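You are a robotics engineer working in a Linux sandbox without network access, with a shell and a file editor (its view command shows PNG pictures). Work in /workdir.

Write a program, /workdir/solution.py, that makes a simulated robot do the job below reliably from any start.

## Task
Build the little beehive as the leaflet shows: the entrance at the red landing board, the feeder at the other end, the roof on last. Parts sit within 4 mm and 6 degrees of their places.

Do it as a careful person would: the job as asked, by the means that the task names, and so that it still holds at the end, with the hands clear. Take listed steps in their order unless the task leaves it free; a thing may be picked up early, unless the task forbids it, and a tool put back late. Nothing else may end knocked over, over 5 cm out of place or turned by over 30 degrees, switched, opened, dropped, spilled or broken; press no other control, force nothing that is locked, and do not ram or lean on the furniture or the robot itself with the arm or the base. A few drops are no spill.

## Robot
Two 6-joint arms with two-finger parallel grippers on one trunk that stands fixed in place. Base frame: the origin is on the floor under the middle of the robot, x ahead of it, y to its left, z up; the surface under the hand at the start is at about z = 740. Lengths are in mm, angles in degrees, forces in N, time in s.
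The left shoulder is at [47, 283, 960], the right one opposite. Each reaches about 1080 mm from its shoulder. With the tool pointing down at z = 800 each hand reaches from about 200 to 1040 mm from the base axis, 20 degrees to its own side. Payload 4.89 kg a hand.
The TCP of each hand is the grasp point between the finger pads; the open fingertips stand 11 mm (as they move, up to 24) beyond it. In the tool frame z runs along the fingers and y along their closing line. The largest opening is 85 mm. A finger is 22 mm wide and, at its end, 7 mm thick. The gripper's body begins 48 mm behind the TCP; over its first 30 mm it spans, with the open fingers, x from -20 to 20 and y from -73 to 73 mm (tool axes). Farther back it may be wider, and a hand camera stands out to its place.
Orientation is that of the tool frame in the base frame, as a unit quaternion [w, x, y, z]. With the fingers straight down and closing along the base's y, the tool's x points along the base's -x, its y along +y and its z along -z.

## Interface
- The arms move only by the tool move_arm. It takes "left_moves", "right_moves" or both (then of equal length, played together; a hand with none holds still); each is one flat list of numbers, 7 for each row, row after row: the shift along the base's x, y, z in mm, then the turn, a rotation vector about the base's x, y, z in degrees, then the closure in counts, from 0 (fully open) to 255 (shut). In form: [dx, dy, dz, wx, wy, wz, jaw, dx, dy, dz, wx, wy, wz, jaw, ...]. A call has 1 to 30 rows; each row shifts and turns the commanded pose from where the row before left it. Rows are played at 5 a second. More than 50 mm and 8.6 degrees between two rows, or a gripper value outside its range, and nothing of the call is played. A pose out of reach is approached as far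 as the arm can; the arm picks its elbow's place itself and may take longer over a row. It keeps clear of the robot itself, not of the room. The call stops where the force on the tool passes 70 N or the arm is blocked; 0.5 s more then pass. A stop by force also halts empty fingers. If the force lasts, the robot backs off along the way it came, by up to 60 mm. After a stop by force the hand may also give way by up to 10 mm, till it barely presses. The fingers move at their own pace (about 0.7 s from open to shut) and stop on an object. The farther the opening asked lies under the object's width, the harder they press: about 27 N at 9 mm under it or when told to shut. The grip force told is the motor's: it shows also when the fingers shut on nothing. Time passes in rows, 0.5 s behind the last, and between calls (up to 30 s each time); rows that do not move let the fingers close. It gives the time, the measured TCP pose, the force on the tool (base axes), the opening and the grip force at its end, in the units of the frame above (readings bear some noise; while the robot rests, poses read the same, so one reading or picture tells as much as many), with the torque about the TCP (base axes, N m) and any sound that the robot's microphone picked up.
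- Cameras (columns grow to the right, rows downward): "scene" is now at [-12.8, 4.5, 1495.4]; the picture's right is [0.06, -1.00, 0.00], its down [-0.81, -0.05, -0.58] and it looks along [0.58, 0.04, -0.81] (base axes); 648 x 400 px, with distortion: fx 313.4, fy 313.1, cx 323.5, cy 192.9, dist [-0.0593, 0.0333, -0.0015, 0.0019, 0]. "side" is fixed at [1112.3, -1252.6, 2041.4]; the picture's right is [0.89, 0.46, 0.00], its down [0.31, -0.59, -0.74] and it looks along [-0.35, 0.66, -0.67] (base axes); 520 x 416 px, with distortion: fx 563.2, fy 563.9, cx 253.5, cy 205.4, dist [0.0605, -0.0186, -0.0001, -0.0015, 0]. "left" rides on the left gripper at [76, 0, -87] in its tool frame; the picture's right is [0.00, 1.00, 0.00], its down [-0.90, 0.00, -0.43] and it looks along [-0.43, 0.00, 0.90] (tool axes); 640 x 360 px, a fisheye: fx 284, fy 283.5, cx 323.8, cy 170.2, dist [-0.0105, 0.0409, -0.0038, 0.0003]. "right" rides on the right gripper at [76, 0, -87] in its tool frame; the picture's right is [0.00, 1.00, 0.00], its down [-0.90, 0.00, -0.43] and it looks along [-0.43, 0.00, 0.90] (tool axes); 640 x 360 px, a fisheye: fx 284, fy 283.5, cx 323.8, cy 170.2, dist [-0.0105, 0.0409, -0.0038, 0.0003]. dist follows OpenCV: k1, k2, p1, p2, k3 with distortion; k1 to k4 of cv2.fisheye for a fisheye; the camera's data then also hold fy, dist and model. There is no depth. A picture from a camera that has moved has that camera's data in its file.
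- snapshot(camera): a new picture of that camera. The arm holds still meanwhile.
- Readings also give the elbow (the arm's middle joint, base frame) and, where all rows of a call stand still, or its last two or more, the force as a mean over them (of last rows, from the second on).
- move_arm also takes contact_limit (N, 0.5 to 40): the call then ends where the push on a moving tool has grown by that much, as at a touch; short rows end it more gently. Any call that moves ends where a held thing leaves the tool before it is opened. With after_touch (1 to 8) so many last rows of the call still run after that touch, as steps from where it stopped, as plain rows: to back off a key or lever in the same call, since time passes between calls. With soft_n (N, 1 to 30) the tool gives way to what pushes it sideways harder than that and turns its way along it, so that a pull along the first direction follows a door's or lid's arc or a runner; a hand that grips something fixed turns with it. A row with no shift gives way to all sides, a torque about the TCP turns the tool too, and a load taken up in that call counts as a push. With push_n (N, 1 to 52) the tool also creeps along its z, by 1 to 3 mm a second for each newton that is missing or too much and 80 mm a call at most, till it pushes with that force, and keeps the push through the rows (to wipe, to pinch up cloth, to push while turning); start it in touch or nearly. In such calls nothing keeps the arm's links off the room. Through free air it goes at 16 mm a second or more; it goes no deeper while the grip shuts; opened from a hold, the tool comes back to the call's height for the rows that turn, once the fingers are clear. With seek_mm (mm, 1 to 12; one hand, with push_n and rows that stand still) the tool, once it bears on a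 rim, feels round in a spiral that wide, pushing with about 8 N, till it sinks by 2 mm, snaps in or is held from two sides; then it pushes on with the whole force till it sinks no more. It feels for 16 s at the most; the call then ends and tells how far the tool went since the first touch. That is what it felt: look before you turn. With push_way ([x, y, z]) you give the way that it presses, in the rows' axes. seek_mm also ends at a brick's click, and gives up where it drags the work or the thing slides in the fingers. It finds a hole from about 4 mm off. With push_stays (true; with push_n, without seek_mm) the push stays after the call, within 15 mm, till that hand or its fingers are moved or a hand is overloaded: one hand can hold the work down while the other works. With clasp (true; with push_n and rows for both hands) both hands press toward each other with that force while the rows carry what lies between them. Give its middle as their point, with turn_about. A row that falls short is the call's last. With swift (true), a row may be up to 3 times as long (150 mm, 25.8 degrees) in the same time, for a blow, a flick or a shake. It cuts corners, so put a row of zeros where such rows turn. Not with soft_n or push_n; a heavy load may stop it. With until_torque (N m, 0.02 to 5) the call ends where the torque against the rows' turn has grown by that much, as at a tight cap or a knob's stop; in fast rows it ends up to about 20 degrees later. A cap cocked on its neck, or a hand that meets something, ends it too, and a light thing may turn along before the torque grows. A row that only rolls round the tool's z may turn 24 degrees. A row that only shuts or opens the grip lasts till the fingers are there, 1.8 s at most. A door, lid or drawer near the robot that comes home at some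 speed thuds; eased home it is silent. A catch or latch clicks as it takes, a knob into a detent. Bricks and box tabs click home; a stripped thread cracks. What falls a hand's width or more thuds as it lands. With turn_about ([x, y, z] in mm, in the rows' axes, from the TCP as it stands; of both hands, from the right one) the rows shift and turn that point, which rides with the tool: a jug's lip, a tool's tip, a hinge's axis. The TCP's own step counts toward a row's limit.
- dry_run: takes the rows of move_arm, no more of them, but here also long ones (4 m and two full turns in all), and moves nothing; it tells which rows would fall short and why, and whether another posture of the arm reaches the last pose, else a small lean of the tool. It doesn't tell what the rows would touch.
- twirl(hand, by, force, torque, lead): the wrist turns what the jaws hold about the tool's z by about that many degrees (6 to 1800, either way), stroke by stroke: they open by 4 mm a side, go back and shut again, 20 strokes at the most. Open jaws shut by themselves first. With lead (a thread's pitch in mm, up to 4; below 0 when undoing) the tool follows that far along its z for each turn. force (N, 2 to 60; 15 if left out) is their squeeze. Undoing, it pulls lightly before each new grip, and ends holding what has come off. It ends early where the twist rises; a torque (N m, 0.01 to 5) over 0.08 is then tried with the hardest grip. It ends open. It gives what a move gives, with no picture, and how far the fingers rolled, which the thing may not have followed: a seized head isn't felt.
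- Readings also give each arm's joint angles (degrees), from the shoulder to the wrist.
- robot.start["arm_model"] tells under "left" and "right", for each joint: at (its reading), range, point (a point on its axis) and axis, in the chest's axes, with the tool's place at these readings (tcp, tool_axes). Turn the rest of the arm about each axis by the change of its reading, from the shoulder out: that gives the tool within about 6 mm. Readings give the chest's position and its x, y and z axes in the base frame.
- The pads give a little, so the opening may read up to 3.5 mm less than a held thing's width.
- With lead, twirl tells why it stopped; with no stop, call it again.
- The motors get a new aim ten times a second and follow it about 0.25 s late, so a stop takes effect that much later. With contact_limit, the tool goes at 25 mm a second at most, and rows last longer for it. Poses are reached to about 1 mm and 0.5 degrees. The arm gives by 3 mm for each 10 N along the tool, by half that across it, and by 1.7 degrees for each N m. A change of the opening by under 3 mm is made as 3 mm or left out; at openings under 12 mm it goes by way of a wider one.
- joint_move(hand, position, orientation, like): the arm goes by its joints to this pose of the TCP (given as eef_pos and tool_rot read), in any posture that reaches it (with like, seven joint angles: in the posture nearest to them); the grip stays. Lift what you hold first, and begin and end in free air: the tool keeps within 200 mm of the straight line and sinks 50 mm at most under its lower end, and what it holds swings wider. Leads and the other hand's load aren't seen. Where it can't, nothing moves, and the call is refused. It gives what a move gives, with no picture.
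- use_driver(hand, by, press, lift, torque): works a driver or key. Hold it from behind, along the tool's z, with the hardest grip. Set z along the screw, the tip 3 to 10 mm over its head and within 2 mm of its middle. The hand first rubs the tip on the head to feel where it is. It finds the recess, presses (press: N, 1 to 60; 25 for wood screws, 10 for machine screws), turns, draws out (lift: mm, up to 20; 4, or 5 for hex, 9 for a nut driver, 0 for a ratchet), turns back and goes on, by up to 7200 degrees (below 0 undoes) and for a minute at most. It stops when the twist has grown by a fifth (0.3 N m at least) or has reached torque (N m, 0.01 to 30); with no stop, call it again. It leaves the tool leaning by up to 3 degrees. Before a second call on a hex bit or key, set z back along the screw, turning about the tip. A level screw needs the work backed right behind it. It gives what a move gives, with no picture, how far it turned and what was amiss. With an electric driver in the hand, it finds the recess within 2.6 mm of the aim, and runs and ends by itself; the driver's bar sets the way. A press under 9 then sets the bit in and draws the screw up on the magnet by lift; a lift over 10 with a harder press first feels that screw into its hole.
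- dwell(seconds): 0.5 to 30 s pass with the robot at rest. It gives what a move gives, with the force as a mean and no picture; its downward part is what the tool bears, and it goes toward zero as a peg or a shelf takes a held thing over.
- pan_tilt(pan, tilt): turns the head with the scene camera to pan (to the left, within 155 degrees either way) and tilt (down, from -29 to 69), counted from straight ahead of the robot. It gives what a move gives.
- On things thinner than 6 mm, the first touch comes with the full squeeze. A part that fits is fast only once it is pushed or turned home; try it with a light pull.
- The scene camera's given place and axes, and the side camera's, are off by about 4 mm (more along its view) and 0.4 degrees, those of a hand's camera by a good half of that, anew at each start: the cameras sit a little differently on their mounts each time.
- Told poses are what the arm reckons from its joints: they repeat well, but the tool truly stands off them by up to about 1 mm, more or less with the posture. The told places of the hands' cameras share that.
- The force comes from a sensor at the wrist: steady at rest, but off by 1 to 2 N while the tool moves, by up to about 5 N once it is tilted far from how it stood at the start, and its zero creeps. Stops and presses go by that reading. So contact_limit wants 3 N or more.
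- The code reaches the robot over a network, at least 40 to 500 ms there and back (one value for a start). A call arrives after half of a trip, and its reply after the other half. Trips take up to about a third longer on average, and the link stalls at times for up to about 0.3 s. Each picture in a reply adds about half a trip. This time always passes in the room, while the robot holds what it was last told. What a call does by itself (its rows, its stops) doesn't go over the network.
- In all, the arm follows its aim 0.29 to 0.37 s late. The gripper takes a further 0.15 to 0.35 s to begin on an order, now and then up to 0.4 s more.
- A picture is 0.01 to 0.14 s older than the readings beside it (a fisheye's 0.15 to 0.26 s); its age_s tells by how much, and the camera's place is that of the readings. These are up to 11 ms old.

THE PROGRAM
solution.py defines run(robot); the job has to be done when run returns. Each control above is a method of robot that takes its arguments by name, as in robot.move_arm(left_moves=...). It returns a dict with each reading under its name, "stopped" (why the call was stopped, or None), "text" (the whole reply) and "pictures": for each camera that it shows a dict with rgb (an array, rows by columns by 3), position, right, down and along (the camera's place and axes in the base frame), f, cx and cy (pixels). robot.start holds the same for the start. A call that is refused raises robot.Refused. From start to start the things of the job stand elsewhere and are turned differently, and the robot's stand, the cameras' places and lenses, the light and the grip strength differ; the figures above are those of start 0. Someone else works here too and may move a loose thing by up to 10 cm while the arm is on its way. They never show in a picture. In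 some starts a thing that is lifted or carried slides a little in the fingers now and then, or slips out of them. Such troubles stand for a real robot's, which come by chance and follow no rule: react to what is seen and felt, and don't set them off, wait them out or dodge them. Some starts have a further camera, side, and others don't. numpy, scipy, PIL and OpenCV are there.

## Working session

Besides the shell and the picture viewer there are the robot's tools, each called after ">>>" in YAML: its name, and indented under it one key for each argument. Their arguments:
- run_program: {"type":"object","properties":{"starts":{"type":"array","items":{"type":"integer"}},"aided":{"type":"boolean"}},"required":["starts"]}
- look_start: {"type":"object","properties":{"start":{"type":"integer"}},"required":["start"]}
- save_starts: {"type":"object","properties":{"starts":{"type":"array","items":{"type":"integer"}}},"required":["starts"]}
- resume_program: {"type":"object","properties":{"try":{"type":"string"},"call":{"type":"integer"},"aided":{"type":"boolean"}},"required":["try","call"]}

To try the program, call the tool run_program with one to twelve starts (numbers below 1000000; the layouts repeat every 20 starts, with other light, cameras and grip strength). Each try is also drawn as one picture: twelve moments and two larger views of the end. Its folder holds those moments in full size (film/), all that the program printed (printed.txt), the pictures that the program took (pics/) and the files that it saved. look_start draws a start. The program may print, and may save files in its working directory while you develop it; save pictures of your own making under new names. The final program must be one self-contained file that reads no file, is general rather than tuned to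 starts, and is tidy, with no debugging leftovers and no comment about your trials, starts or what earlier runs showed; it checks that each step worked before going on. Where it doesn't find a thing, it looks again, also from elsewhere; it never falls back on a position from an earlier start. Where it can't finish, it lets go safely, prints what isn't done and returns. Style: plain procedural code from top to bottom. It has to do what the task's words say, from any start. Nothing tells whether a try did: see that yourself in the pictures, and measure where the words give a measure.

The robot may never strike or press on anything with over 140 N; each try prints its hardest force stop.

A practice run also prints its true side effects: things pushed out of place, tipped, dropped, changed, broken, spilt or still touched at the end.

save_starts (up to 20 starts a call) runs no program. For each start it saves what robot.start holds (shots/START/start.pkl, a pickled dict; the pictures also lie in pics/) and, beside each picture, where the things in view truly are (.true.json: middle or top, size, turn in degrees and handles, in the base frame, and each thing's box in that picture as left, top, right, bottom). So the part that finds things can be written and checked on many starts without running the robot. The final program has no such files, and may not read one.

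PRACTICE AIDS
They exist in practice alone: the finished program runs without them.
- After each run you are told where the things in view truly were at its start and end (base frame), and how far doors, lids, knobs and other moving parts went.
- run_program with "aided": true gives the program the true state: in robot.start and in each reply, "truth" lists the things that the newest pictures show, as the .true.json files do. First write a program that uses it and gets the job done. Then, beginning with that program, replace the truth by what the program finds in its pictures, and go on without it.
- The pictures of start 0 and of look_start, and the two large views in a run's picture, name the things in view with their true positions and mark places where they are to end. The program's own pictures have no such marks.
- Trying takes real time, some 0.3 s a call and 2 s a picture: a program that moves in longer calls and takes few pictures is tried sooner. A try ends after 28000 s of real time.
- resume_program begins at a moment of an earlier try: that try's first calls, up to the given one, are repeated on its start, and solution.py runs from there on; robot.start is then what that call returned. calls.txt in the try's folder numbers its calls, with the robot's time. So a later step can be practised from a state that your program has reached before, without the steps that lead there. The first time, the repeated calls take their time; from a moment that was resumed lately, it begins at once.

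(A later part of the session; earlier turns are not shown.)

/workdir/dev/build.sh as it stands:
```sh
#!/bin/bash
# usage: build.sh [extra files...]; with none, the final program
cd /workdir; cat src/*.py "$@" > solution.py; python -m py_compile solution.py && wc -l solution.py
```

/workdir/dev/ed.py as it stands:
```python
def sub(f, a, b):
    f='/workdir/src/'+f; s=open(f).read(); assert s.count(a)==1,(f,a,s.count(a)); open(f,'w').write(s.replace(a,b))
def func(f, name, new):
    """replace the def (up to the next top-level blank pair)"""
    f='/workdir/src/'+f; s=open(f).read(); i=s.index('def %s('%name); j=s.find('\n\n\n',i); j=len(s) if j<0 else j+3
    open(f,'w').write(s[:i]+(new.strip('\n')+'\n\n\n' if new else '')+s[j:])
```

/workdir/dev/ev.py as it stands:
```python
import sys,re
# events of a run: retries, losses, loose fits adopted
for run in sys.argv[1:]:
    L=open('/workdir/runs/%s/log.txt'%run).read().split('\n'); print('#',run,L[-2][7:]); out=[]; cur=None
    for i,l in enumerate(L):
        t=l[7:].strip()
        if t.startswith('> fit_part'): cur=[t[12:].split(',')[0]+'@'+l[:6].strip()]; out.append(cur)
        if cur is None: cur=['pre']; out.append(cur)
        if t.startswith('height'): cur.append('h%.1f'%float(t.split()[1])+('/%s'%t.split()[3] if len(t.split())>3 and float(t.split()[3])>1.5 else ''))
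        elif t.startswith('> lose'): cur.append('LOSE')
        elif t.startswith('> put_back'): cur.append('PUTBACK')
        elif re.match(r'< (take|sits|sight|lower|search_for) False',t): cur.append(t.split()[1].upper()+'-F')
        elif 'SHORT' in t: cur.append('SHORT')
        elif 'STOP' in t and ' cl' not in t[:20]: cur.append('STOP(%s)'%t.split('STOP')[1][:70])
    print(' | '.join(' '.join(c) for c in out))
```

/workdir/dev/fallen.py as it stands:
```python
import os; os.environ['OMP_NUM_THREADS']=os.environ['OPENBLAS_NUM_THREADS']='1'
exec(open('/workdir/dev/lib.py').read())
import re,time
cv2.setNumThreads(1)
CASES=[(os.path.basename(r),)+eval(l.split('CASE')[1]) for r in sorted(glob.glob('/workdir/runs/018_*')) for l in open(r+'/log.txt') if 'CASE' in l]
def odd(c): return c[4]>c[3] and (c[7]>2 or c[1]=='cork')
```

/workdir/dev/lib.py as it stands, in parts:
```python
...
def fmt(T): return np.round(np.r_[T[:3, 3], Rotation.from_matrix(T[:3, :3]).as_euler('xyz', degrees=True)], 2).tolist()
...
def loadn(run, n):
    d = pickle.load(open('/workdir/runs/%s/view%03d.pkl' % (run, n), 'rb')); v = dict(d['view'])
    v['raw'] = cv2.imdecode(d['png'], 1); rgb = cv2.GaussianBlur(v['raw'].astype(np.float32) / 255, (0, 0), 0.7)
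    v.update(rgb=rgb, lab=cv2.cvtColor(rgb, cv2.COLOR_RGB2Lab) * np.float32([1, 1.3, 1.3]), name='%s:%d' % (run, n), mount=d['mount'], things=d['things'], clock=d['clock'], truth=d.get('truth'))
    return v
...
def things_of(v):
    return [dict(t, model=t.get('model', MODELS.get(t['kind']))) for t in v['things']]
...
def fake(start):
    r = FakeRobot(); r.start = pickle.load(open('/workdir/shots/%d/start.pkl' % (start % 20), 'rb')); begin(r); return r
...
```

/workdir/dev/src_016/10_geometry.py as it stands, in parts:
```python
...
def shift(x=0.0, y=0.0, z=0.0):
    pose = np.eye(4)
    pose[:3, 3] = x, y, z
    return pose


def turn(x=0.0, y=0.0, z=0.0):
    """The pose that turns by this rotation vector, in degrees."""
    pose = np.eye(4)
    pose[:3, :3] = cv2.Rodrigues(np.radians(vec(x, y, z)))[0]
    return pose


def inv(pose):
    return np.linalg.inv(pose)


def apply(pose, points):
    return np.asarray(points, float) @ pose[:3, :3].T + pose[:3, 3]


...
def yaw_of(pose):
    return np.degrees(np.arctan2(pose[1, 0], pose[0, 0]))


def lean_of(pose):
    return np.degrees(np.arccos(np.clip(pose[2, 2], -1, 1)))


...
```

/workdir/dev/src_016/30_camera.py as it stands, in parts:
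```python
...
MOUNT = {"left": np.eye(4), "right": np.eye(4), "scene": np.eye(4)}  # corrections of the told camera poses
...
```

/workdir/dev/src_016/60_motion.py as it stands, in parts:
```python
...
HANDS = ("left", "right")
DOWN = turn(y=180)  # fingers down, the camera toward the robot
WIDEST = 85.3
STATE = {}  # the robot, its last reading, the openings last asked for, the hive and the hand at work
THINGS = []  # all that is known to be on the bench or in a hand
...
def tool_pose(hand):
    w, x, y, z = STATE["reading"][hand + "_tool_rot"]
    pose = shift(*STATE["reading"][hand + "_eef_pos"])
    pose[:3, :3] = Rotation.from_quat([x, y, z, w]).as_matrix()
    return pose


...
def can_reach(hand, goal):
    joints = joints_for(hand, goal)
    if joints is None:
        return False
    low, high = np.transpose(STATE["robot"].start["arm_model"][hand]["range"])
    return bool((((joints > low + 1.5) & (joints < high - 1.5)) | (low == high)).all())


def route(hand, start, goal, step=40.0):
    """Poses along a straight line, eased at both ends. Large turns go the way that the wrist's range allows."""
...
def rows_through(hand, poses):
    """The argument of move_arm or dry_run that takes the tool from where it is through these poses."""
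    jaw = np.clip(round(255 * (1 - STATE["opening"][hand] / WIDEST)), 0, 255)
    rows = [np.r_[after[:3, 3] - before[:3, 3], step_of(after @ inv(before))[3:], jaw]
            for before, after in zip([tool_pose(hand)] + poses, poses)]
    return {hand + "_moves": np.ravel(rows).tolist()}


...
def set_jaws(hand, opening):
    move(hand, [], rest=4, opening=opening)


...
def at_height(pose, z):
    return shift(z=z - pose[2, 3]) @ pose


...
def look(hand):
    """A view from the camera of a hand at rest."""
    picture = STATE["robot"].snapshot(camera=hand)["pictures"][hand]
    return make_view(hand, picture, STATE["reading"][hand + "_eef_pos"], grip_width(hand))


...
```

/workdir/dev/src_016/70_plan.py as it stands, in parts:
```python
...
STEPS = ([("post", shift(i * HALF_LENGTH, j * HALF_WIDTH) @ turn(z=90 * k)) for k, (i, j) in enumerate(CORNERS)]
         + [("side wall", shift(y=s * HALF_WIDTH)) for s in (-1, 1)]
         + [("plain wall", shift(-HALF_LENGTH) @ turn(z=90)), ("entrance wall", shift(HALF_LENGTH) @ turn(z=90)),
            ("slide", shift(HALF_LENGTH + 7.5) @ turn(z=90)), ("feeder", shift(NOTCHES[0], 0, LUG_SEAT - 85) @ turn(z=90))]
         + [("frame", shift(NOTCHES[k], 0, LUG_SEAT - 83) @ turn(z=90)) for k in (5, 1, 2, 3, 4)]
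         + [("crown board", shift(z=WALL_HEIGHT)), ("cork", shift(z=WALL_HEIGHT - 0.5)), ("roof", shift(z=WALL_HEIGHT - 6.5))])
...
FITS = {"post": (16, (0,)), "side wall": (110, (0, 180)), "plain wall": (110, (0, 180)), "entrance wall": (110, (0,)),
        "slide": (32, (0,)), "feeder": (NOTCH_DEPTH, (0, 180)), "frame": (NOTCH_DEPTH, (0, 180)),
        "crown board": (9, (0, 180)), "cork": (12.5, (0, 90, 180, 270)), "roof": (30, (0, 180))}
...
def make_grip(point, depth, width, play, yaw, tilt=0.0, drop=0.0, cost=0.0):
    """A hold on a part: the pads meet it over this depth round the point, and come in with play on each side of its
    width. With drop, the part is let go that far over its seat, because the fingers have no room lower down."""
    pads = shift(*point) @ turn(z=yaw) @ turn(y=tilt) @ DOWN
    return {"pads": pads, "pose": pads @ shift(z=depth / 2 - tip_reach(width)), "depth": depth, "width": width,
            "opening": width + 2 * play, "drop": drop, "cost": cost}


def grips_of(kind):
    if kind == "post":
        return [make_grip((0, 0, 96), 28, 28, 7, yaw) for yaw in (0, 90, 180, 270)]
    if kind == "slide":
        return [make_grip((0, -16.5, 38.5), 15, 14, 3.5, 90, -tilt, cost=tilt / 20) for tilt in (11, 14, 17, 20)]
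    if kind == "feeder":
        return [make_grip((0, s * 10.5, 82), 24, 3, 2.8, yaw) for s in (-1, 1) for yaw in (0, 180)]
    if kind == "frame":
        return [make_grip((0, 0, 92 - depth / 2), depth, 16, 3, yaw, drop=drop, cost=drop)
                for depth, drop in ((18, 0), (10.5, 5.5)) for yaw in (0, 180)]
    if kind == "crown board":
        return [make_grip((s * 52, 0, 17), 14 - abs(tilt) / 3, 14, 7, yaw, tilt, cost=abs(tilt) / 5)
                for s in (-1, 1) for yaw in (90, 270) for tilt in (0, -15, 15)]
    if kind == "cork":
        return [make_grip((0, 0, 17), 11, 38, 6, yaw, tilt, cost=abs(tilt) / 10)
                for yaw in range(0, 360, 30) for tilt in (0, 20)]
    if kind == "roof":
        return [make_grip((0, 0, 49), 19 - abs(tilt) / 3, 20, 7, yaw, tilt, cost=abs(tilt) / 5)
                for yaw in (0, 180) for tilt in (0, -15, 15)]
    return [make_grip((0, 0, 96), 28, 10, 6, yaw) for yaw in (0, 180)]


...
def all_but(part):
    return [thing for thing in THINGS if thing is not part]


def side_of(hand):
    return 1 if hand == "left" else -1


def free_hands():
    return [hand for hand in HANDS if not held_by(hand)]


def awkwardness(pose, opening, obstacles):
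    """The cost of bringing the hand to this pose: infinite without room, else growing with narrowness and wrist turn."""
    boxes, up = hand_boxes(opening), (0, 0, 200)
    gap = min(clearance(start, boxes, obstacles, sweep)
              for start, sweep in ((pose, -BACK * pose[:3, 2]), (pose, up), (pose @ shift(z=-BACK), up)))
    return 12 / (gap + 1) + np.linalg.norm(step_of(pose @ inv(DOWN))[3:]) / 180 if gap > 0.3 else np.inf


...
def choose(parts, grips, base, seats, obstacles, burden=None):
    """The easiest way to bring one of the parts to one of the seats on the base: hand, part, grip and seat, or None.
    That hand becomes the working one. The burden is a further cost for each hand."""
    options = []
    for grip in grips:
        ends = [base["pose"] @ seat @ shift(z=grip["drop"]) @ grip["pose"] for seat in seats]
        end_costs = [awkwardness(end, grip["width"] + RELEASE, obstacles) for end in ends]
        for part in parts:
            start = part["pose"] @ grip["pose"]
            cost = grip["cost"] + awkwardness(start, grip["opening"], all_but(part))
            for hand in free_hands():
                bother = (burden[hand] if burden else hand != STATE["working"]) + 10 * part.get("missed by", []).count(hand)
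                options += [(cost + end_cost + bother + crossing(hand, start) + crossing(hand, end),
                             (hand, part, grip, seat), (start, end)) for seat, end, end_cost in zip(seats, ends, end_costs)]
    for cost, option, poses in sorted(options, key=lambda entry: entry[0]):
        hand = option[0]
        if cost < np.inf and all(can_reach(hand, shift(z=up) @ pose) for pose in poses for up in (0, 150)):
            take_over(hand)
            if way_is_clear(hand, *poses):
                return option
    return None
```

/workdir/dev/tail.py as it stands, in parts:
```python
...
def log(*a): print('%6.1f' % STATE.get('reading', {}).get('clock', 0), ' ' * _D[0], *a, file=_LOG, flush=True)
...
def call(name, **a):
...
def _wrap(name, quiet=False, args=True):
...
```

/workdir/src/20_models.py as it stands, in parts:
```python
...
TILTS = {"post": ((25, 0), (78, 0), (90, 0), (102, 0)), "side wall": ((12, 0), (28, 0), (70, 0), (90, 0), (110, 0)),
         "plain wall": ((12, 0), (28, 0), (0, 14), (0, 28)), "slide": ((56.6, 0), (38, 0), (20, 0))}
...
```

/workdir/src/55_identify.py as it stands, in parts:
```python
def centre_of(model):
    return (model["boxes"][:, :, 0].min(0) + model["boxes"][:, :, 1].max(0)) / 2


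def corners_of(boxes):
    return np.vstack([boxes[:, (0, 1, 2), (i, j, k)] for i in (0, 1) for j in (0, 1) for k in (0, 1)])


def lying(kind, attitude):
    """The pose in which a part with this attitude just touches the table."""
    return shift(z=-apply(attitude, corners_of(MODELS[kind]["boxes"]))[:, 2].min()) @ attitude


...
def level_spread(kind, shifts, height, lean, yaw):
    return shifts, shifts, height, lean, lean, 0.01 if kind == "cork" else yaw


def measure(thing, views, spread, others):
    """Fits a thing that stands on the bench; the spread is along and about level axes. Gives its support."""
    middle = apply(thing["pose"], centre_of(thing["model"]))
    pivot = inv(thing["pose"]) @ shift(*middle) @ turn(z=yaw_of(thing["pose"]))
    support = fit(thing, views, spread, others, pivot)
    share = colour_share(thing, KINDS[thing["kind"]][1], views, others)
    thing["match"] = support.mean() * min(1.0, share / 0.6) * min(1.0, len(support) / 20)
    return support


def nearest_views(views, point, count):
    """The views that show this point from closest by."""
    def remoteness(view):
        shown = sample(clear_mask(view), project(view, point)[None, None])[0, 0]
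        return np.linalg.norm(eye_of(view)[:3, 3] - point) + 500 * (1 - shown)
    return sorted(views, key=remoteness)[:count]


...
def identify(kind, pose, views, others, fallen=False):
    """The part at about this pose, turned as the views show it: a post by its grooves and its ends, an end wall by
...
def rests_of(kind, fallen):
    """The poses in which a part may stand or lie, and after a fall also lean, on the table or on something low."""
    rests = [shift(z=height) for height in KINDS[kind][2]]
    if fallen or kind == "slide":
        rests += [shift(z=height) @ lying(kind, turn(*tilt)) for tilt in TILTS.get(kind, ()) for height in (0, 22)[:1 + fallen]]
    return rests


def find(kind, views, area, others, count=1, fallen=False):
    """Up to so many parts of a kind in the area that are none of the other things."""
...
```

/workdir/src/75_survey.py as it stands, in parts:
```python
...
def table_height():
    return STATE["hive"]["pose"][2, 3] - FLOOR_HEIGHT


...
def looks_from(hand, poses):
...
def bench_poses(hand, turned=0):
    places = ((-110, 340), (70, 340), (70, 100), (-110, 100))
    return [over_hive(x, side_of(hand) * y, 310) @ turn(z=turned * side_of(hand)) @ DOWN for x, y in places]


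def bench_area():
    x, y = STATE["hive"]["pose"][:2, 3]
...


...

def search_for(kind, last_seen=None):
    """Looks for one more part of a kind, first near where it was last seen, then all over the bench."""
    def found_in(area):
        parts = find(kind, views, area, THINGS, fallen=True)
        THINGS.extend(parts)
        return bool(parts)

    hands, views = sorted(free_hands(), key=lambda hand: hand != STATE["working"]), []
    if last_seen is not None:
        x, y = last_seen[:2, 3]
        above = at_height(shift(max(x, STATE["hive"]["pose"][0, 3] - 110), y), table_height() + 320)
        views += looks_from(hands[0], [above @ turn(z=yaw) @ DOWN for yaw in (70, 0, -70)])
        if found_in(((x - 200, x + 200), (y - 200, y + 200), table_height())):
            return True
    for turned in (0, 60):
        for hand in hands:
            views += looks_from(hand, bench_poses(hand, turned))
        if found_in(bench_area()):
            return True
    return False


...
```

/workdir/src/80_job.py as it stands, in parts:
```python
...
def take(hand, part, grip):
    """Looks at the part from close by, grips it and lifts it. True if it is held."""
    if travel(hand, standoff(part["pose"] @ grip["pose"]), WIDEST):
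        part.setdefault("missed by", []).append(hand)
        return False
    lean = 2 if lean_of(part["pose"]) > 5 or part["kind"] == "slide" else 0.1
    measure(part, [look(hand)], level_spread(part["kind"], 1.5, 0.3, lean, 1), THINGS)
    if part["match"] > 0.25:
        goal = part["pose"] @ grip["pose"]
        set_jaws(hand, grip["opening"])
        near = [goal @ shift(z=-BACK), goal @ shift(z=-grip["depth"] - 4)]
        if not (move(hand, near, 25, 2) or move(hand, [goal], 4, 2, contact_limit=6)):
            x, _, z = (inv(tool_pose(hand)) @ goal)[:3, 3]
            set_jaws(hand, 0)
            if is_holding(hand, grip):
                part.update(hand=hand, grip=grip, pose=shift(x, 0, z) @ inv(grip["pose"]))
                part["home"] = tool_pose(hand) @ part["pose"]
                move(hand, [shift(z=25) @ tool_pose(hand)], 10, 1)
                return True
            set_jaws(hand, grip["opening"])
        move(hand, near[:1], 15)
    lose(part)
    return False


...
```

```bash
cd /workdir; python - <<'EOF'
exec(open('dev/ed.py').read())
sub('55_identify.py','''        rests += [shift(z=height) @ lying(kind, turn(*tilt)) for tilt in TILTS.get(kind, ()) for height in (0, 22)[:1 + fallen]]''',
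'''        rests += [shift(z=height) @ lying(kind, turn(*tilt))
                  for tilt in TILTS.get(kind, ()) for height in ((0, 11, 22) if fallen else (0,))]''')
sub('55_identify.py','''def corners_of(boxes):''','''def middle_of(thing):
    return apply(thing["pose"], centre_of(thing["model"]))


def corners_of(boxes):''')
sub('55_identify.py','''    middle = apply(thing["pose"], centre_of(thing["model"]))
    pivot = inv(thing["pose"]) @ shift(*middle) @ turn(z=yaw_of(thing["pose"]))''','''    pivot = inv(thing["pose"]) @ shift(*middle_of(thing)) @ turn(z=yaw_of(thing["pose"]))''')
func('75_survey.py','search_for','''
def confirmed(part, views):
    """Looks at a part from four sides. True, and the part is known from then on, if it is what it seemed to be."""
    middle, kind = middle_of(part), part["kind"]
    hand = max(free_hands(), key=lambda hand: side_of(hand) * middle[1] + 200 * (hand == STATE["working"]))
    THINGS.append(part)
    close = looks_from(hand, [shift(*middle) @ turn(z=yaw) @ turn(y=-20) @ DOWN @ shift(z=-140)
                              for yaw in (135, 45, -45, -135)])
    THINGS.pop()
    part = identify(kind, part["pose"], close + nearest_views(views, middle, 1), THINGS, fallen=True)
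    if part["kind"] != kind or part["match"] < 0.33:
        return False
    THINGS.append(dict(part, strayed=True))
    return True


def search_for(kind, last_seen=None):
    """Looks for one more part of a kind, first near where it was last seen, then all over the bench."""
    def found_in(area):
        return any(confirmed(part, views) for part in find(kind, views, area, THINGS, 4, fallen=True))

    hands, views = sorted(free_hands(), key=lambda hand: hand != STATE["working"]), []
    if last_seen is not None:
        x, y = last_seen[:2, 3]
        above = at_height(shift(max(x, STATE["hive"]["pose"][0, 3] - 110), y), table_height() + 320)
        views += looks_from(hands[0], [above @ turn(z=yaw) @ DOWN for yaw in (70, 0, -70)])
        if found_in(((x - 200, x + 200), (y - 200, y + 200), table_height())):
            return True
    for turned in (0, 60):
        for hand in hands:
            views += looks_from(hand, bench_poses(hand, turned))
        if found_in(bench_area()):
            return True
    return False
''')
sub('70_plan.py','''        return [make_grip((0, 0, 96), 28, 28, 7, yaw) for yaw in (0, 90, 180, 270)]
''','''        return ([make_grip((0, 0, 96), 28, 28, 7, yaw) for yaw in (0, 90, 180, 270)]
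                + [make_grip((0, 0, 92), 10, 28, 5, yaw, side * tilt, cost=8 + tilt / 30)
                   for yaw in (0, 90, 180, 270) for tilt in (30, 45, 60) for side in (-1, 1)])
''')
sub('70_plan.py','''            cost = grip["cost"] + awkwardness(start, grip["opening"], all_but(part))''','''            cost = grip["cost"] + awkwardness(start, grip["opening"], all_but(part)) - 20 * part.get("strayed", 0)''')
sub('80_job.py','''    lean = 2 if lean_of(part["pose"]) > 5 or part["kind"] == "slide" else 0.1
    measure(part, [look(hand)], level_spread(part["kind"], 1.5, 0.3, lean, 1), THINGS)''','''    lean = 1.5 if lean_of(part["pose"]) > 1.5 or part["kind"] == "slide" else 0.1
    measure(part, [look(hand)], level_spread(part["kind"], 1.5, 0.3, lean, 1), THINGS)''')
EOF
grep -n "def things_of" -A12 dev/lib.py; grep -n "def loadn" -A10 dev/lib.py; grep -n "OFF" dev/lib.py; ls shots | head -3
```

```text
108:def things_of(v):
109-    return [dict(t, model=t.get('model', MODELS.get(t['kind']))) for t in v['things']]
110-class FakeRobot: pass
111-def fake(start):
112-    r = FakeRobot(); r.start = pickle.load(open('/workdir/shots/%d/start.pkl' % (start % 20), 'rb')); begin(r); return r
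113-def topmap(things, centre, half=220, sc=2, extra=()):
114-    im = np.full((int(2*half*sc),)*2+(3,), 255, np.uint8)
115-    def px(P): return np.c_[(half-(P[:, 1]-centre[1]))*sc, (half-(P[:, 0]-centre[0]))*sc].astype(np.int32)
116-    cols = {'slide': (0, 0, 255), 'feeder': (0, 160, 0), 'leaflet': (128, 128, 128), 'side wall': (255, 0, 0), 'floor': (0, 120, 200)}
117-    for pose, boxes, c in [(t['pose'], t['model']['boxes'], cols.get(t['kind'], (60, 80, 100))) for t in things if t['kind'] != 'table' and not t['hand']]+[(p, b, (255, 0, 255)) for p, b in extra]:
118-        for b in boxes: cv2.polylines(im, [cv2.convexHull(px(apply(pose, corners_of(b[None]))))], True, c, 1, cv2.LINE_AA)
119-    return im
120-def why(pose, opening, obstacles):
92:def loadn(run, n):
93-    d = pickle.load(open('/workdir/runs/%s/view%03d.pkl' % (run, n), 'rb')); v = dict(d['view'])
94-    v['raw'] = cv2.imdecode(d['png'], 1); rgb = cv2.GaussianBlur(v['raw'].astype(np.float32) / 255, (0, 0), 0.7)
95-    v.update(rgb=rgb, lab=cv2.cvtColor(rgb, cv2.COLOR_RGB2Lab) * np.float32([1, 1.3, 1.3]), name='%s:%d' % (run, n), mount=d['mount'], things=d['things'], clock=d['clock'], truth=d.get('truth'))
96-    return v
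97-def ray(v, px):
98-    px = vec(639-px[0], 359-px[1]); from scipy.optimize import least_squares
99-    r = least_squares(lambda a: to_pixels(v, vec(a[0], a[1], 1))-px, [0.01, 0.01]).x
100-    E = eye_of(v); return E[:3, 3], unit(E[:3, :3]@vec(*r, 1))
101-def onz(v, px, z=740):
102-    o, d = ray(v, px); return o+d*(z-o[2])/d[2]
91:OFF={0:(0,0),5:(0,0),16:(0,0),19:(0,0),1:(0,-50),18:(0,-50),2:(-50,-100),7:(-50,-100),17:(-50,-100),3:(-100,0),8:(-100,0),12:(-100,0),4:(100,0),9:(100,0),10:(100,0),14:(100,0),15:(100,0),6:(-50,0),11:(-100,100),13:(-100,100)}
0
1
10
```

```bash
cd /workdir; cat > dev/t34.py <<'EOF'
exec(open('/workdir/dev/fallen.py').read())
way_is_clear=lambda *a: True
take_over=lambda h: None
def one(i):
    c=CASES[i]; hv=[loadn(c[0],n) for n in range(c[2],c[3])]; vs=[loadn(c[0],n) for n in range(c[3],c[4])]; fake(int(c[0].split('start')[1])); MOUNT.update(hv[0]['mount']); THINGS[:]=things_of(hv[0])
    hive=STATE['hive']=[t for t in THINGS if t['kind']=='floor'][0]; x,y=c[8][:2]
    F=find(c[1],hv,((x-200,x+200),(y-200,y+200),table_height()),THINGS,4,True); s='%d %s tilt %s '%(i,c[1],c[7])
    for k,p in enumerate(F):
        q=identify(p['kind'],p['pose'],vs+hv[:1],THINGS,True); s+='[%.2f>%.2f off %.0f]'%(p['match'],q['match'],np.linalg.norm(middle_of(q)-c[5]))
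        if np.linalg.norm(middle_of(q)-c[5])<8: break
    else: return s
    THINGS.append(q); t=time.time()
    for kind,seat in STEPS:
        if kind==c[1]:
            o=choose([q],grips_of(kind),hive,[seat@turn(z=y) for y in FITS[kind][1]],[t for t in THINGS if t['kind']!=kind])
            s+=' | '+('none' if not o else '%s t%.0f'%(o[0][0],lean_of(o[2]['pose']@DOWN)))
    return s+' %.0fs'%(time.time()-t)
if __name__=='__main__':
    from multiprocessing import Pool
    ids=[int(a) for a in sys.argv[1:]] or [i for i,c in enumerate(CASES) if odd(c) and c[1]!='cork' and (c[7]<60 or c[1]=='post')]
    for s in Pool().map(one,ids,1): print(s)
EOF
time python dev/t34.py
```

```text
0 post tilt 75 [0.53>0.47 off 1] | none | none | none | none 2s
1 post tilt 84 [0.56>0.51 off 2] | l t60 | l t60 | r t60 | l t60 2s
3 plain wall tilt 5 [0.55>0.55 off 3] | l t0 0s
8 post tilt 97 [0.50>0.50 off 0] | none | none | none | none 2s
13 feeder tilt 3 [0.68>0.66 off 1] | r t0 0s
15 post tilt 90 [0.55>0.51 off 1] | none | none | none | none 2s
19 post tilt 23 [0.43>0.27 off 198][0.41>0.23 off 152][0.40>0.12 off 176][0.39>0.19 off 172]
21 plain wall tilt 14 [0.62>0.56 off 2] | l t0 0s
23 frame tilt 4 [0.68>0.60 off 2] | r t0 | r t0 | r t0 | r t0 | r t0 0s
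26 post tilt 90 [0.62>0.56 off 0] | r t60 | r t60 | l t60 | l t60 1s
32 post tilt 87 [0.71>0.61 off 1] | l t60 | l t30 | r t60 | r t45 2s
40 entrance wall tilt 5 [0.60>0.54 off 1] | l t0 0s
45 post tilt 102 [0.44>0.51 off 1] | none | none | none | none 1s
51 post tilt 25 [0.59>0.59 off 0] | r t0 | l t0 | l t0 | r t0 2s
52 post tilt 85 [0.61>0.52 off 0] | r t30 | l t30 | l t30 | l t30 1s
62 side wall tilt 8 [0.63>0.47 off 1] | l t0 | l t0 0s
64 feeder tilt 4 [0.57>0.42 off 1] | r t0 0s
real	1m45.417s
user	3m24.536s
sys	0m1.853s
```

```bash
cd /workdir; sed -n 120,135p dev/lib.py; cat > dev/t35.py <<'EOF'
exec(open('/workdir/dev/fallen.py').read())
def one(i):
    c=CASES[i]; hv=[loadn(c[0],n) for n in range(c[2],c[3])]; vs=[loadn(c[0],n) for n in range(c[3],c[4])]; fake(int(c[0].split('start')[1])); MOUNT.update(hv[0]['mount']); THINGS[:]=things_of(hv[0])
    hive=STATE['hive']=[t for t in THINGS if t['kind']=='floor'][0]; x,y=c[8][:2]
    p=find(c[1],hv,((x-200,x+200),(y-200,y+200),table_height()),THINGS,1,True)[0]; q=identify(p['kind'],p['pose'],vs+hv[:1],THINGS,True); s='%d %s\n'%(i,fmt(q['pose']))
    for z,depth in ((92,10),(60,10),(92,4),(60,4)):
      for tilt in (30,45,60,75,90):
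        for yaw in (0,90,180,270):
          for side in (-1,1):
            g=make_grip((0,0,z),depth,28,4,yaw,side*tilt); st=q['pose']@g['pose']
            if awkwardness(st,g['opening'],THINGS)<np.inf:
                s+=' z%d d%d t%d y%d'%(z,depth,side*tilt,yaw)+' '+','.join(''.join(h[0] for h in HANDS if can_reach(h,st) and can_reach(h,e)) if awkwardness(e,32.5,[t for t in THINGS if t['kind']!='post'])<np.inf else 'X' for e in [hive['pose']@seat@g['pose'] for _,seat in STEPS[:4]])+' st '+''.join(h[0] for h in HANDS if can_reach(h,st))+'\n'
    return s
if __name__=='__main__':
    from multiprocessing import Pool
    for s in Pool().map(one,[0,8,15,45],1): print(s)
EOF
time python dev/t35.py
```

```text
def why(pose, opening, obstacles):
    b = hand_boxes(opening)
    return [(t['kind'], round(g, 1), round(g2, 1)) for t in obstacles for g, g2 in [(clearance(pose, b, [t], -BACK*pose[:3, 2]), clearance(pose, b, [t], (0, 0, 200)))] if min(g, g2) < 5]
0 [178.1, 115.78, 750.1, -74.38, 8.6, -118.9]
 z60 d10 t-90 y90 X,X,X,X st lr
 z60 d10 t90 y270 X,X,X,X st lr
 z60 d4 t-90 y90 X,X,X,X st lr
 z60 d4 t90 y270 X,X,X,X st lr

8 [507.05, 108.28, 769.31, -97.1, 9.24, -32.36]

15 [422.9, 42.81, 753.87, -87.3, 89.53, 178.66]

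45 [337.32, 109.65, 769.77, 131.14, -72.55, 179.62]
 z60 d10 t-45 y180 X,,r,r st r
 z60 d10 t60 y0 X,X,r,r st r
 z60 d10 t-60 y180 X,X,r,r st r
 z60 d10 t75 y0 X,X,,X st r
 z60 d10 t-75 y180 X,X,X,X st r
 z60 d10 t90 y0 X,X,X,X st lr
 z60 d10 t-90 y180 X,X,X,X st lr
 z92 d4 t90 y0 X,X,l,X st lr
 z92 d4 t-90 y180 X,X,X,X st lr
 z60 d4 t-45 y180 X,,r,r st r
 z60 d4 t60 y0 X,X,r,r st r
 z60 d4 t-60 y180 X,X,r,r st r
 z60 d4 t75 y0 X,X,,X st r
 z60 d4 t-75 y180 X,X,X,X st r
 z60 d4 t90 y0 X,X,X,X st lr
 z60 d4 t-90 y180 X,X,X,X st lr

real	0m21.725s
user	0m39.673s
sys	0m0.664s
```

```bash
cd /workdir; cat > dev/x4.py <<'EOF'


# ---- forced drops
_take = take; _TAKEN = {}
def take(hand, part, grip):
    ok = _take(hand, part, grip); kind = part["kind"]
    if ok:
        _TAKEN[kind] = _TAKEN.get(kind, 0) + 1
        if _TAKEN[kind] in _DROPS.get(kind, ()):
            rng = np.random.default_rng(int(abs(part["home"][0, 3]) * 1000)); n = int(rng.integers(*_ROWS)); T = tool_pose(hand)
            rows = np.reshape(rows_through(hand, route(hand, T, shift(z=130) @ T, 45))[hand + "_moves"], (-1, 7)); rows[n:, 6] = round(255 * (1 - (grip["width"] + 2) / WIDEST))
            log("DROP", kind, n); call("move_arm", **{hand + "_moves": rows.ravel().tolist()}); set_jaws(hand, grip["width"] + 3); set_jaws(hand, 0)
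    return ok
_wrap('confirmed', args=True)
EOF
cat > dev/x4a.py <<'EOF'
_DROPS = {"post": (1, 3, 5)}; _ROWS = (1, 4); STEPS = STEPS[:4]
EOF
sed -i "s/        elif t.startswith('> lose')/        elif t.startswith('DROP'): cur.append('DROP')\n        elif t.startswith('< confirmed False'): cur.append('unconf')\n        elif t.startswith('< choose None'): cur.append('NOOPT')\n        elif t.startswith('> lose')/" dev/ev.py
dev/build.sh dev/tail.py dev/x4.py dev/x4a.py
```

```text
1546 solution.py
```

>>> run_program:
  starts: [0,1,3,4,6,7,10,13]
  aided: true

```text
start 0: the program ran to its end; ended at 1160 s after 445 calls; force stops 0; side effects: none; picture: runs/019_start0/film.png
truly, at the start (base frame, mm): grooved post middle [370.0, 130.0, 810.0], turned -90.0 degrees; grooved post middle [370.0, 72.0, 810.0], turned -90.0 degrees; grooved post middle [370.0, 14.0, 810.0], turned -90.0 degrees; grooved post middle [370.0, -44.0, 810.0], turned -90.0 degrees; notched side wall middle [652.0, 318.0, 803.0], turned -90.0 degrees; notched side wall middle [610.0, 318.0, 803.0], turned -90.0 degrees; plain end wall middle [568.0, 388.0, 803.0], turned -90.0 degrees; entrance wall middle [563.0, 248.0, 803.0], turned -90.0 degrees; entrance slide middle [662.0, 104.0, 747.0], turned -134.0 degrees; syrup feeder middle [602.0, -225.0, 799.0], turned -90.0 degrees; comb frame middle [602.0, -261.0, 800.0], turned -90.0 degrees; comb frame middle [602.0, -297.0, 800.0], turned -90.0 degrees; comb frame middle [602.0, -333.0, 800.0], turned -90.0 degrees; comb frame middle [602.0, -369.0, 800.0], turned -90.0 degrees; comb frame middle [602.0, -405.0, 800.0], turned -90.0 degrees; crown board middle [406.0, -357.0, 752.0], turned -89.0 degrees
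truly, at the end (base frame, mm): grooved post middle [602.0, -108.0, 816.0], turned -90.0 degrees; grooved post middle [602.0, 128.0, 816.0], turned -1.0 degrees; grooved post middle [351.0, 33.0, 813.0], turned -92.0 degrees; grooved post middle [468.0, 127.0, 816.0], turned 90.0 degrees; notched side wall middle [652.0, 318.0, 803.0], turned -90.0 degrees; notched side wall middle [610.0, 318.0, 803.0], turned -90.0 degrees; plain end wall middle [568.0, 388.0, 803.0], turned -90.0 degrees; entrance wall middle [563.0, 248.0, 803.0], turned -90.0 degrees; entrance slide middle [668.0, 99.0, 747.0], turned -142.0 degrees; syrup feeder middle [602.0, -225.0, 799.0], turned -90.0 degrees; comb frame middle [602.0, -261.0, 800.0], turned -90.0 degrees; comb frame middle [602.0, -297.0, 800.0], turned -90.0 degrees; comb frame middle [602.0, -333.0, 800.0], turned -90.0 degrees; comb frame middle [602.0, -369.0, 800.0], turned -90.0 degrees; comb frame middle [602.0, -405.0, 800.0], turned -90.0 degrees; crown board middle [406.0, -357.0, 752.0], turned -89.0 degrees
Not fitted: post

start 1: the program ran to its end; ended at 1419 s after 446 calls; force stops 0; side effects: mh post3 on the floor; picture: runs/019_start1/film.png
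truly, at the start (base frame, mm): grooved post middle [370.0, 80.0, 810.0], turned -90.0 degrees; grooved post middle [370.0, 22.0, 810.0], turned -90.0 degrees; grooved post middle [370.0, -36.0, 810.0], turned -90.0 degrees; grooved post middle [369.0, -94.0, 810.0], turned -91.0 degrees; notched side wall middle [652.0, 268.0, 803.0], turned -90.0 degrees; notched side wall middle [610.0, 268.0, 803.0], turned -90.0 degrees; plain end wall middle [568.0, 338.0, 803.0], turned -90.0 degrees; entrance wall middle [563.0, 198.0, 803.0], turned -90.0 degrees; entrance slide middle [403.0, -99.0, 759.0], turned -89.0 degrees; syrup feeder middle [602.0, -275.0, 799.0], turned -90.0 degrees; comb frame middle [602.0, -311.0, 800.0], turned -90.0 degrees; comb frame middle [602.0, -347.0, 800.0], turned -90.0 degrees; comb frame middle [602.0, -383.0, 800.0], turned -90.0 degrees; comb frame middle [602.0, -419.0, 800.0], turned -90.0 degrees; comb frame middle [602.0, -455.0, 800.0], turned -90.0 degrees; crown board middle [394.0, -401.0, 752.0], turned -93.0 degrees
truly, at the end (base frame, mm): grooved post middle [602.0, -158.0, 816.0], turned -90.0 degrees; grooved post middle [602.0, 78.0, 816.0], turned 0.0 degrees; grooved post middle [-134.0, 282.0, 14.0], turned 44.0 degrees; grooved post middle [468.0, 78.0, 816.0], turned 90.0 degrees; notched side wall middle [652.0, 268.0, 803.0], turned -90.0 degrees; notched side wall middle [610.0, 268.0, 803.0], turned -90.0 degrees; plain end wall middle [568.0, 338.0, 803.0], turned -90.0 degrees; entrance wall middle [563.0, 198.0, 803.0], turned -90.0 degrees; entrance slide middle [403.0, -98.0, 759.0], turned -88.0 degrees; syrup feeder middle [602.0, -275.0, 799.0], turned -90.0 degrees; comb frame middle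 [602.0, -311.0, 800.0], turned -90.0 degrees; comb frame middle [602.0, -347.0, 800.0], turned -90.0 degrees; comb frame middle [602.0, -383.0, 800.0], turned -90.0 degrees; comb frame middle [602.0, -419.0, 800.0], turned -90.0 degrees; comb frame middle [602.0, -455.0, 800.0], turned -90.0 degrees; crown board middle [394.0, -401.0, 752.0], turned -93.0 degrees
Not fitted: post

start 3: the program ran to its end; ended at 1072 s after 404 calls; force stops 0; side effects: mh post4 is still touched; picture: runs/019_start3/film.png
truly, at the start (base frame, mm): grooved post middle [270.0, 130.0, 810.0], turned -90.0 degrees; grooved post middle [270.0, 72.0, 810.0], turned -90.0 degrees; grooved post middle [270.0, 14.0, 810.0], turned -90.0 degrees; grooved post middle [270.0, -44.0, 810.0], turned -90.0 degrees; notched side wall middle [552.0, 318.0, 803.0], turned -90.0 degrees; notched side wall middle [510.0, 318.0, 803.0], turned -90.0 degrees; plain end wall middle [468.0, 388.0, 803.0], turned -90.0 degrees; entrance wall middle [463.0, 248.0, 803.0], turned -90.0 degrees; entrance slide middle [270.0, -86.0, 781.0], turned 0.0 degrees; syrup feeder middle [502.0, -225.0, 799.0], turned -90.0 degrees; comb frame middle [502.0, -261.0, 800.0], turned -90.0 degrees; comb frame middle [502.0, -297.0, 800.0], turned -90.0 degrees; comb frame middle [502.0, -333.0, 800.0], turned -90.0 degrees; comb frame middle [502.0, -369.0, 800.0], turned -90.0 degrees; comb frame middle [502.0, -405.0, 800.0], turned -90.0 degrees; crown board middle [295.0, -348.0, 752.0], turned -93.0 degrees
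truly, at the end (base frame, mm): grooved post middle [368.0, 128.0, 816.0], turned 90.0 degrees; grooved post middle [502.0, 128.0, 816.0], turned 0.0 degrees; grooved post middle [502.0, -108.0, 816.0], turned -90.0 degrees; grooved post middle [227.0, -48.0, 775.0], turned -135.0 degrees; notched side wall middle [552.0, 318.0, 803.0], turned -90.0 degrees; notched side wall middle [510.0, 318.0, 803.0], turned -90.0 degrees; plain end wall middle [468.0, 388.0, 803.0], turned -90.0 degrees; entrance wall middle [463.0, 248.0, 803.0], turned -90.0 degrees; entrance slide middle [270.0, -86.0, 781.0], turned 0.0 degrees; syrup feeder middle [502.0, -225.0, 799.0], turned -90.0 degrees; comb frame middle [502.0, -261.0, 800.0], turned -90.0 degrees; comb frame middle [502.0, -297.0, 800.0], turned -90.0 degrees; comb frame middle [502.0, -333.0, 800.0], turned -90.0 degrees; comb frame middle [502.0, -369.0, 800.0], turned -90.0 degrees; comb frame middle [502.0, -405.0, 800.0], turned -90.0 degrees; crown board middle [295.0, -348.0, 752.0], turned -93.0 degrees
Not fitted: post

start 4: the program ran to its end; ended at 949 s after 358 calls; force stops 0; side effects: none; picture: runs/019_start4/film.png
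truly, at the start (base frame, mm): grooved post middle [470.0, 130.0, 810.0], turned -90.0 degrees; grooved post middle [470.0, 72.0, 810.0], turned -90.0 degrees; grooved post middle [470.0, 14.0, 810.0], turned -90.0 degrees; grooved post middle [470.0, -44.0, 810.0], turned -90.0 degrees; notched side wall middle [752.0, 318.0, 803.0], turned -90.0 degrees; notched side wall middle [710.0, 318.0, 803.0], turned -90.0 degrees; plain end wall middle [668.0, 388.0, 803.0], turned -90.0 degrees; entrance wall middle [663.0, 248.0, 803.0], turned -90.0 degrees; entrance slide middle [470.0, -86.0, 781.0], turned 0.0 degrees; syrup feeder middle [702.0, -225.0, 799.0], turned -90.0 degrees; comb frame middle [702.0, -261.0, 800.0], turned -90.0 degrees; comb frame middle [702.0, -297.0, 800.0], turned -90.0 degrees; comb frame middle [702.0, -333.0, 800.0], turned -90.0 degrees; comb frame middle [702.0, -369.0, 800.0], turned -90.0 degrees; comb frame middle [702.0, -405.0, 800.0], turned -90.0 degrees; crown board middle [507.0, -315.0, 752.0], turned -95.0 degrees
truly, at the end (base frame, mm): grooved post middle [517.0, 187.0, 754.0], turned -95.0 degrees; grooved post middle [702.0, -109.0, 816.0], turned -90.0 degrees; grooved post middle [194.0, -82.0, 60.0], turned -174.0 degrees; grooved post middle [702.0, 128.0, 816.0], turned 0.0 degrees; notched side wall middle [752.0, 318.0, 803.0], turned -90.0 degrees; notched side wall middle [710.0, 318.0, 803.0], turned -90.0 degrees; plain end wall middle [668.0, 388.0, 803.0], turned -90.0 degrees; entrance wall middle [663.0, 248.0, 803.0], turned -90.0 degrees; entrance slide middle [470.0, -86.0, 781.0], turned 0.0 degrees; syrup feeder middle [702.0, -225.0, 799.0], turned -90.0 degrees; comb frame middle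 [702.0, -261.0, 800.0], turned -90.0 degrees; comb frame middle [702.0, -297.0, 800.0], turned -90.0 degrees; comb frame middle [702.0, -333.0, 800.0], turned -90.0 degrees; comb frame middle [702.0, -369.0, 800.0], turned -90.0 degrees; comb frame middle [702.0, -405.0, 800.0], turned -90.0 degrees; crown board middle [507.0, -315.0, 752.0], turned -95.0 degrees
Not fitted: post, post

start 6: the program ran to its end; ended at 1406 s after 463 calls; force stops 2, the hardest at 95 N; side effects: none; picture: runs/019_start6/film.png
truly, at the start (base frame, mm): grooved post middle [320.0, 130.0, 810.0], turned -90.0 degrees; grooved post middle [320.0, 72.0, 810.0], turned -90.0 degrees; grooved post middle [320.0, 14.0, 810.0], turned -90.0 degrees; grooved post middle [320.0, -44.0, 810.0], turned -90.0 degrees; notched side wall middle [602.0, 318.0, 803.0], turned -90.0 degrees; notched side wall middle [560.0, 318.0, 803.0], turned -90.0 degrees; plain end wall middle [518.0, 388.0, 803.0], turned -90.0 degrees; entrance wall middle [513.0, 248.0, 803.0], turned -90.0 degrees; entrance slide middle [320.0, -86.0, 781.0], turned 0.0 degrees; syrup feeder middle [552.0, -225.0, 799.0], turned -90.0 degrees; comb frame middle [552.0, -261.0, 800.0], turned -90.0 degrees; comb frame middle [552.0, -297.0, 800.0], turned -90.0 degrees; comb frame middle [552.0, -333.0, 800.0], turned -90.0 degrees; comb frame middle [552.0, -369.0, 800.0], turned -90.0 degrees; comb frame middle [552.0, -405.0, 800.0], turned -90.0 degrees; crown board middle [355.0, -329.0, 752.0], turned -84.0 degrees
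truly, at the end (base frame, mm): grooved post middle [418.0, 128.0, 816.0], turned 90.0 degrees; grooved post middle [552.0, 128.0, 816.0], turned 0.0 degrees; grooved post middle [552.0, -108.0, 816.0], turned -90.0 degrees; grooved post middle [319.0, -19.0, 793.0], turned -174.0 degrees; notched side wall middle [602.0, 318.0, 803.0], turned -90.0 degrees; notched side wall middle [560.0, 318.0, 803.0], turned -90.0 degrees; plain end wall middle [518.0, 388.0, 803.0], turned -90.0 degrees; entrance wall middle [513.0, 248.0, 803.0], turned -90.0 degrees; entrance slide middle [320.0, -86.0, 781.0], turned 0.0 degrees; syrup feeder middle [552.0, -225.0, 799.0], turned -90.0 degrees; comb frame middle [552.0, -261.0, 800.0], turned -90.0 degrees; comb frame middle [552.0, -297.0, 800.0], turned -90.0 degrees; comb frame middle [552.0, -333.0, 800.0], turned -90.0 degrees; comb frame middle [552.0, -369.0, 800.0], turned -90.0 degrees; comb frame middle [552.0, -405.0, 800.0], turned -90.0 degrees; crown board middle [355.0, -329.0, 752.0], turned -84.0 degrees
Not fitted: post

start 7: the program ran to its end; ended at 1375 s after 478 calls; force stops 0; side effects: mh post4 on the floor; picture: runs/019_start7/film.png
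truly, at the start (base frame, mm): grooved post middle [320.0, 30.0, 810.0], turned -90.0 degrees; grooved post middle [320.0, -28.0, 810.0], turned -90.0 degrees; grooved post middle [320.0, -86.0, 810.0], turned -90.0 degrees; grooved post middle [320.0, -144.0, 810.0], turned -90.0 degrees; notched side wall middle [602.0, 218.0, 803.0], turned -90.0 degrees; notched side wall middle [560.0, 218.0, 803.0], turned -90.0 degrees; plain end wall middle [518.0, 288.0, 803.0], turned -90.0 degrees; entrance wall middle [513.0, 148.0, 803.0], turned -90.0 degrees; entrance slide middle [320.0, -186.0, 781.0], turned 0.0 degrees; syrup feeder middle [552.0, -325.0, 799.0], turned -90.0 degrees; comb frame middle [552.0, -361.0, 800.0], turned -90.0 degrees; comb frame middle [552.0, -397.0, 800.0], turned -90.0 degrees; comb frame middle [552.0, -433.0, 800.0], turned -90.0 degrees; comb frame middle [552.0, -469.0, 800.0], turned -90.0 degrees; comb frame middle [552.0, -505.0, 800.0], turned -90.0 degrees; crown board middle [346.0, -427.0, 752.0], turned -87.0 degrees
truly, at the end (base frame, mm): grooved post middle [418.0, 28.0, 816.0], turned 90.0 degrees; grooved post middle [552.0, 28.0, 816.0], turned 1.0 degrees; grooved post middle [552.0, -208.0, 816.0], turned -90.0 degrees; grooved post middle [268.0, -173.0, 14.0], turned -110.0 degrees; notched side wall middle [602.0, 218.0, 803.0], turned -90.0 degrees; notched side wall middle [560.0, 218.0, 803.0], turned -90.0 degrees; plain end wall middle [518.0, 288.0, 803.0], turned -90.0 degrees; entrance wall middle [513.0, 148.0, 803.0], turned -90.0 degrees; entrance slide middle [320.0, -186.0, 781.0], turned 0.0 degrees; syrup feeder middle [552.0, -325.0, 799.0], turned -90.0 degrees; comb frame middle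 [552.0, -361.0, 800.0], turned -90.0 degrees; comb frame middle [552.0, -397.0, 800.0], turned -90.0 degrees; comb frame middle [552.0, -433.0, 800.0], turned -90.0 degrees; comb frame middle [552.0, -469.0, 800.0], turned -90.0 degrees; comb frame middle [552.0, -505.0, 800.0], turned -90.0 degrees; crown board middle [346.0, -427.0, 752.0], turned -87.0 degrees
Not fitted: post

start 10: the program ran to its end; ended at 1128 s after 360 calls; force stops 0; side effects: mh post3 on the floor; picture: runs/019_start10/film.png
truly, at the start (base frame, mm): grooved post middle [470.0, 130.0, 810.0], turned -90.0 degrees; grooved post middle [470.0, 72.0, 810.0], turned -90.0 degrees; grooved post middle [470.0, 14.0, 810.0], turned -90.0 degrees; grooved post middle [470.0, -44.0, 810.0], turned -90.0 degrees; notched side wall middle [752.0, 318.0, 803.0], turned -90.0 degrees; notched side wall middle [710.0, 318.0, 803.0], turned -90.0 degrees; plain end wall middle [668.0, 388.0, 803.0], turned -90.0 degrees; entrance wall middle [663.0, 248.0, 803.0], turned -90.0 degrees; entrance slide middle [470.0, -86.0, 781.0], turned 0.0 degrees; syrup feeder middle [702.0, -225.0, 799.0], turned -90.0 degrees; comb frame middle [702.0, -261.0, 800.0], turned -90.0 degrees; comb frame middle [702.0, -297.0, 800.0], turned -90.0 degrees; comb frame middle [702.0, -333.0, 800.0], turned -90.0 degrees; comb frame middle [702.0, -369.0, 800.0], turned -90.0 degrees; comb frame middle [702.0, -405.0, 800.0], turned -90.0 degrees; crown board middle [518.0, -332.0, 752.0], turned -86.0 degrees
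truly, at the end (base frame, mm): grooved post middle [535.0, 193.0, 754.0], turned -90.0 degrees; grooved post middle [702.0, -109.0, 816.0], turned -90.0 degrees; grooved post middle [171.0, -261.0, 14.0], turned 151.0 degrees; grooved post middle [702.0, 127.0, 816.0], turned 0.0 degrees; notched side wall middle [752.0, 318.0, 803.0], turned -90.0 degrees; notched side wall middle [710.0, 318.0, 803.0], turned -90.0 degrees; plain end wall middle [668.0, 388.0, 803.0], turned -90.0 degrees; entrance wall middle [663.0, 248.0, 803.0], turned -90.0 degrees; entrance slide middle [470.0, -86.0, 781.0], turned 0.0 degrees; syrup feeder middle [702.0, -225.0, 799.0], turned -90.0 degrees; comb frame middle [702.0, -261.0, 800.0], turned -90.0 degrees; comb frame middle [702.0, -297.0, 800.0], turned -90.0 degrees; comb frame middle [702.0, -333.0, 800.0], turned -90.0 degrees; comb frame middle [702.0, -369.0, 800.0], turned -90.0 degrees; comb frame middle [702.0, -405.0, 800.0], turned -90.0 degrees; crown board middle [518.0, -332.0, 752.0], turned -86.0 degrees
Not fitted: post, post

start 13: the program ran to its end; ended at 1238 s after 378 calls; force stops 0; side effects: none; picture: runs/019_start13/film.png
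truly, at the start (base frame, mm): grooved post middle [270.0, 230.0, 810.0], turned -90.0 degrees; grooved post middle [270.0, 172.0, 810.0], turned -90.0 degrees; grooved post middle [270.0, 114.0, 810.0], turned -90.0 degrees; grooved post middle [270.0, 56.0, 810.0], turned -90.0 degrees; notched side wall middle [552.0, 418.0, 803.0], turned -90.0 degrees; notched side wall middle [510.0, 418.0, 803.0], turned -90.0 degrees; plain end wall middle [468.0, 488.0, 803.0], turned -90.0 degrees; entrance wall middle [463.0, 348.0, 803.0], turned -90.0 degrees; entrance slide middle [270.0, 14.0, 781.0], turned 0.0 degrees; syrup feeder middle [502.0, -125.0, 799.0], turned -90.0 degrees; comb frame middle [502.0, -161.0, 800.0], turned -90.0 degrees; comb frame middle [502.0, -197.0, 800.0], turned -90.0 degrees; comb frame middle [502.0, -233.0, 800.0], turned -90.0 degrees; comb frame middle [502.0, -269.0, 800.0], turned -90.0 degrees; comb frame middle [502.0, -305.0, 800.0], turned -90.0 degrees; crown board middle [315.0, -225.0, 752.0], turned -87.0 degrees
truly, at the end (base frame, mm): grooved post middle [503.0, 227.0, 816.0], turned 0.0 degrees; grooved post middle [329.0, 90.0, 754.0], turned 177.0 degrees; grooved post middle [502.0, -8.0, 816.0], turned -90.0 degrees; grooved post middle [205.0, 27.0, 754.0], turned 145.0 degrees; notched side wall middle [552.0, 418.0, 803.0], turned -90.0 degrees; notched side wall middle [510.0, 418.0, 803.0], turned -90.0 degrees; plain end wall middle [468.0, 488.0, 803.0], turned -90.0 degrees; entrance wall middle [463.0, 348.0, 803.0], turned -90.0 degrees; entrance slide middle [270.0, 14.0, 781.0], turned 0.0 degrees; syrup feeder middle [502.0, -125.0, 799.0], turned -90.0 degrees; comb frame middle [502.0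, -161.0, 800.0], turned -90.0 degrees; comb frame middle [502.0, -197.0, 800.0], turned -90.0 degrees; comb frame middle [502.0, -233.0, 800.0], turned -90.0 degrees; comb frame middle [502.0, -269.0, 800.0], turned -90.0 degrees; comb frame middle [502.0, -305.0, 800.0], turned -90.0 degrees; crown board middle [315.0, -225.0, 752.0], turned -87.0 degrees
Not fitted: post, post
```

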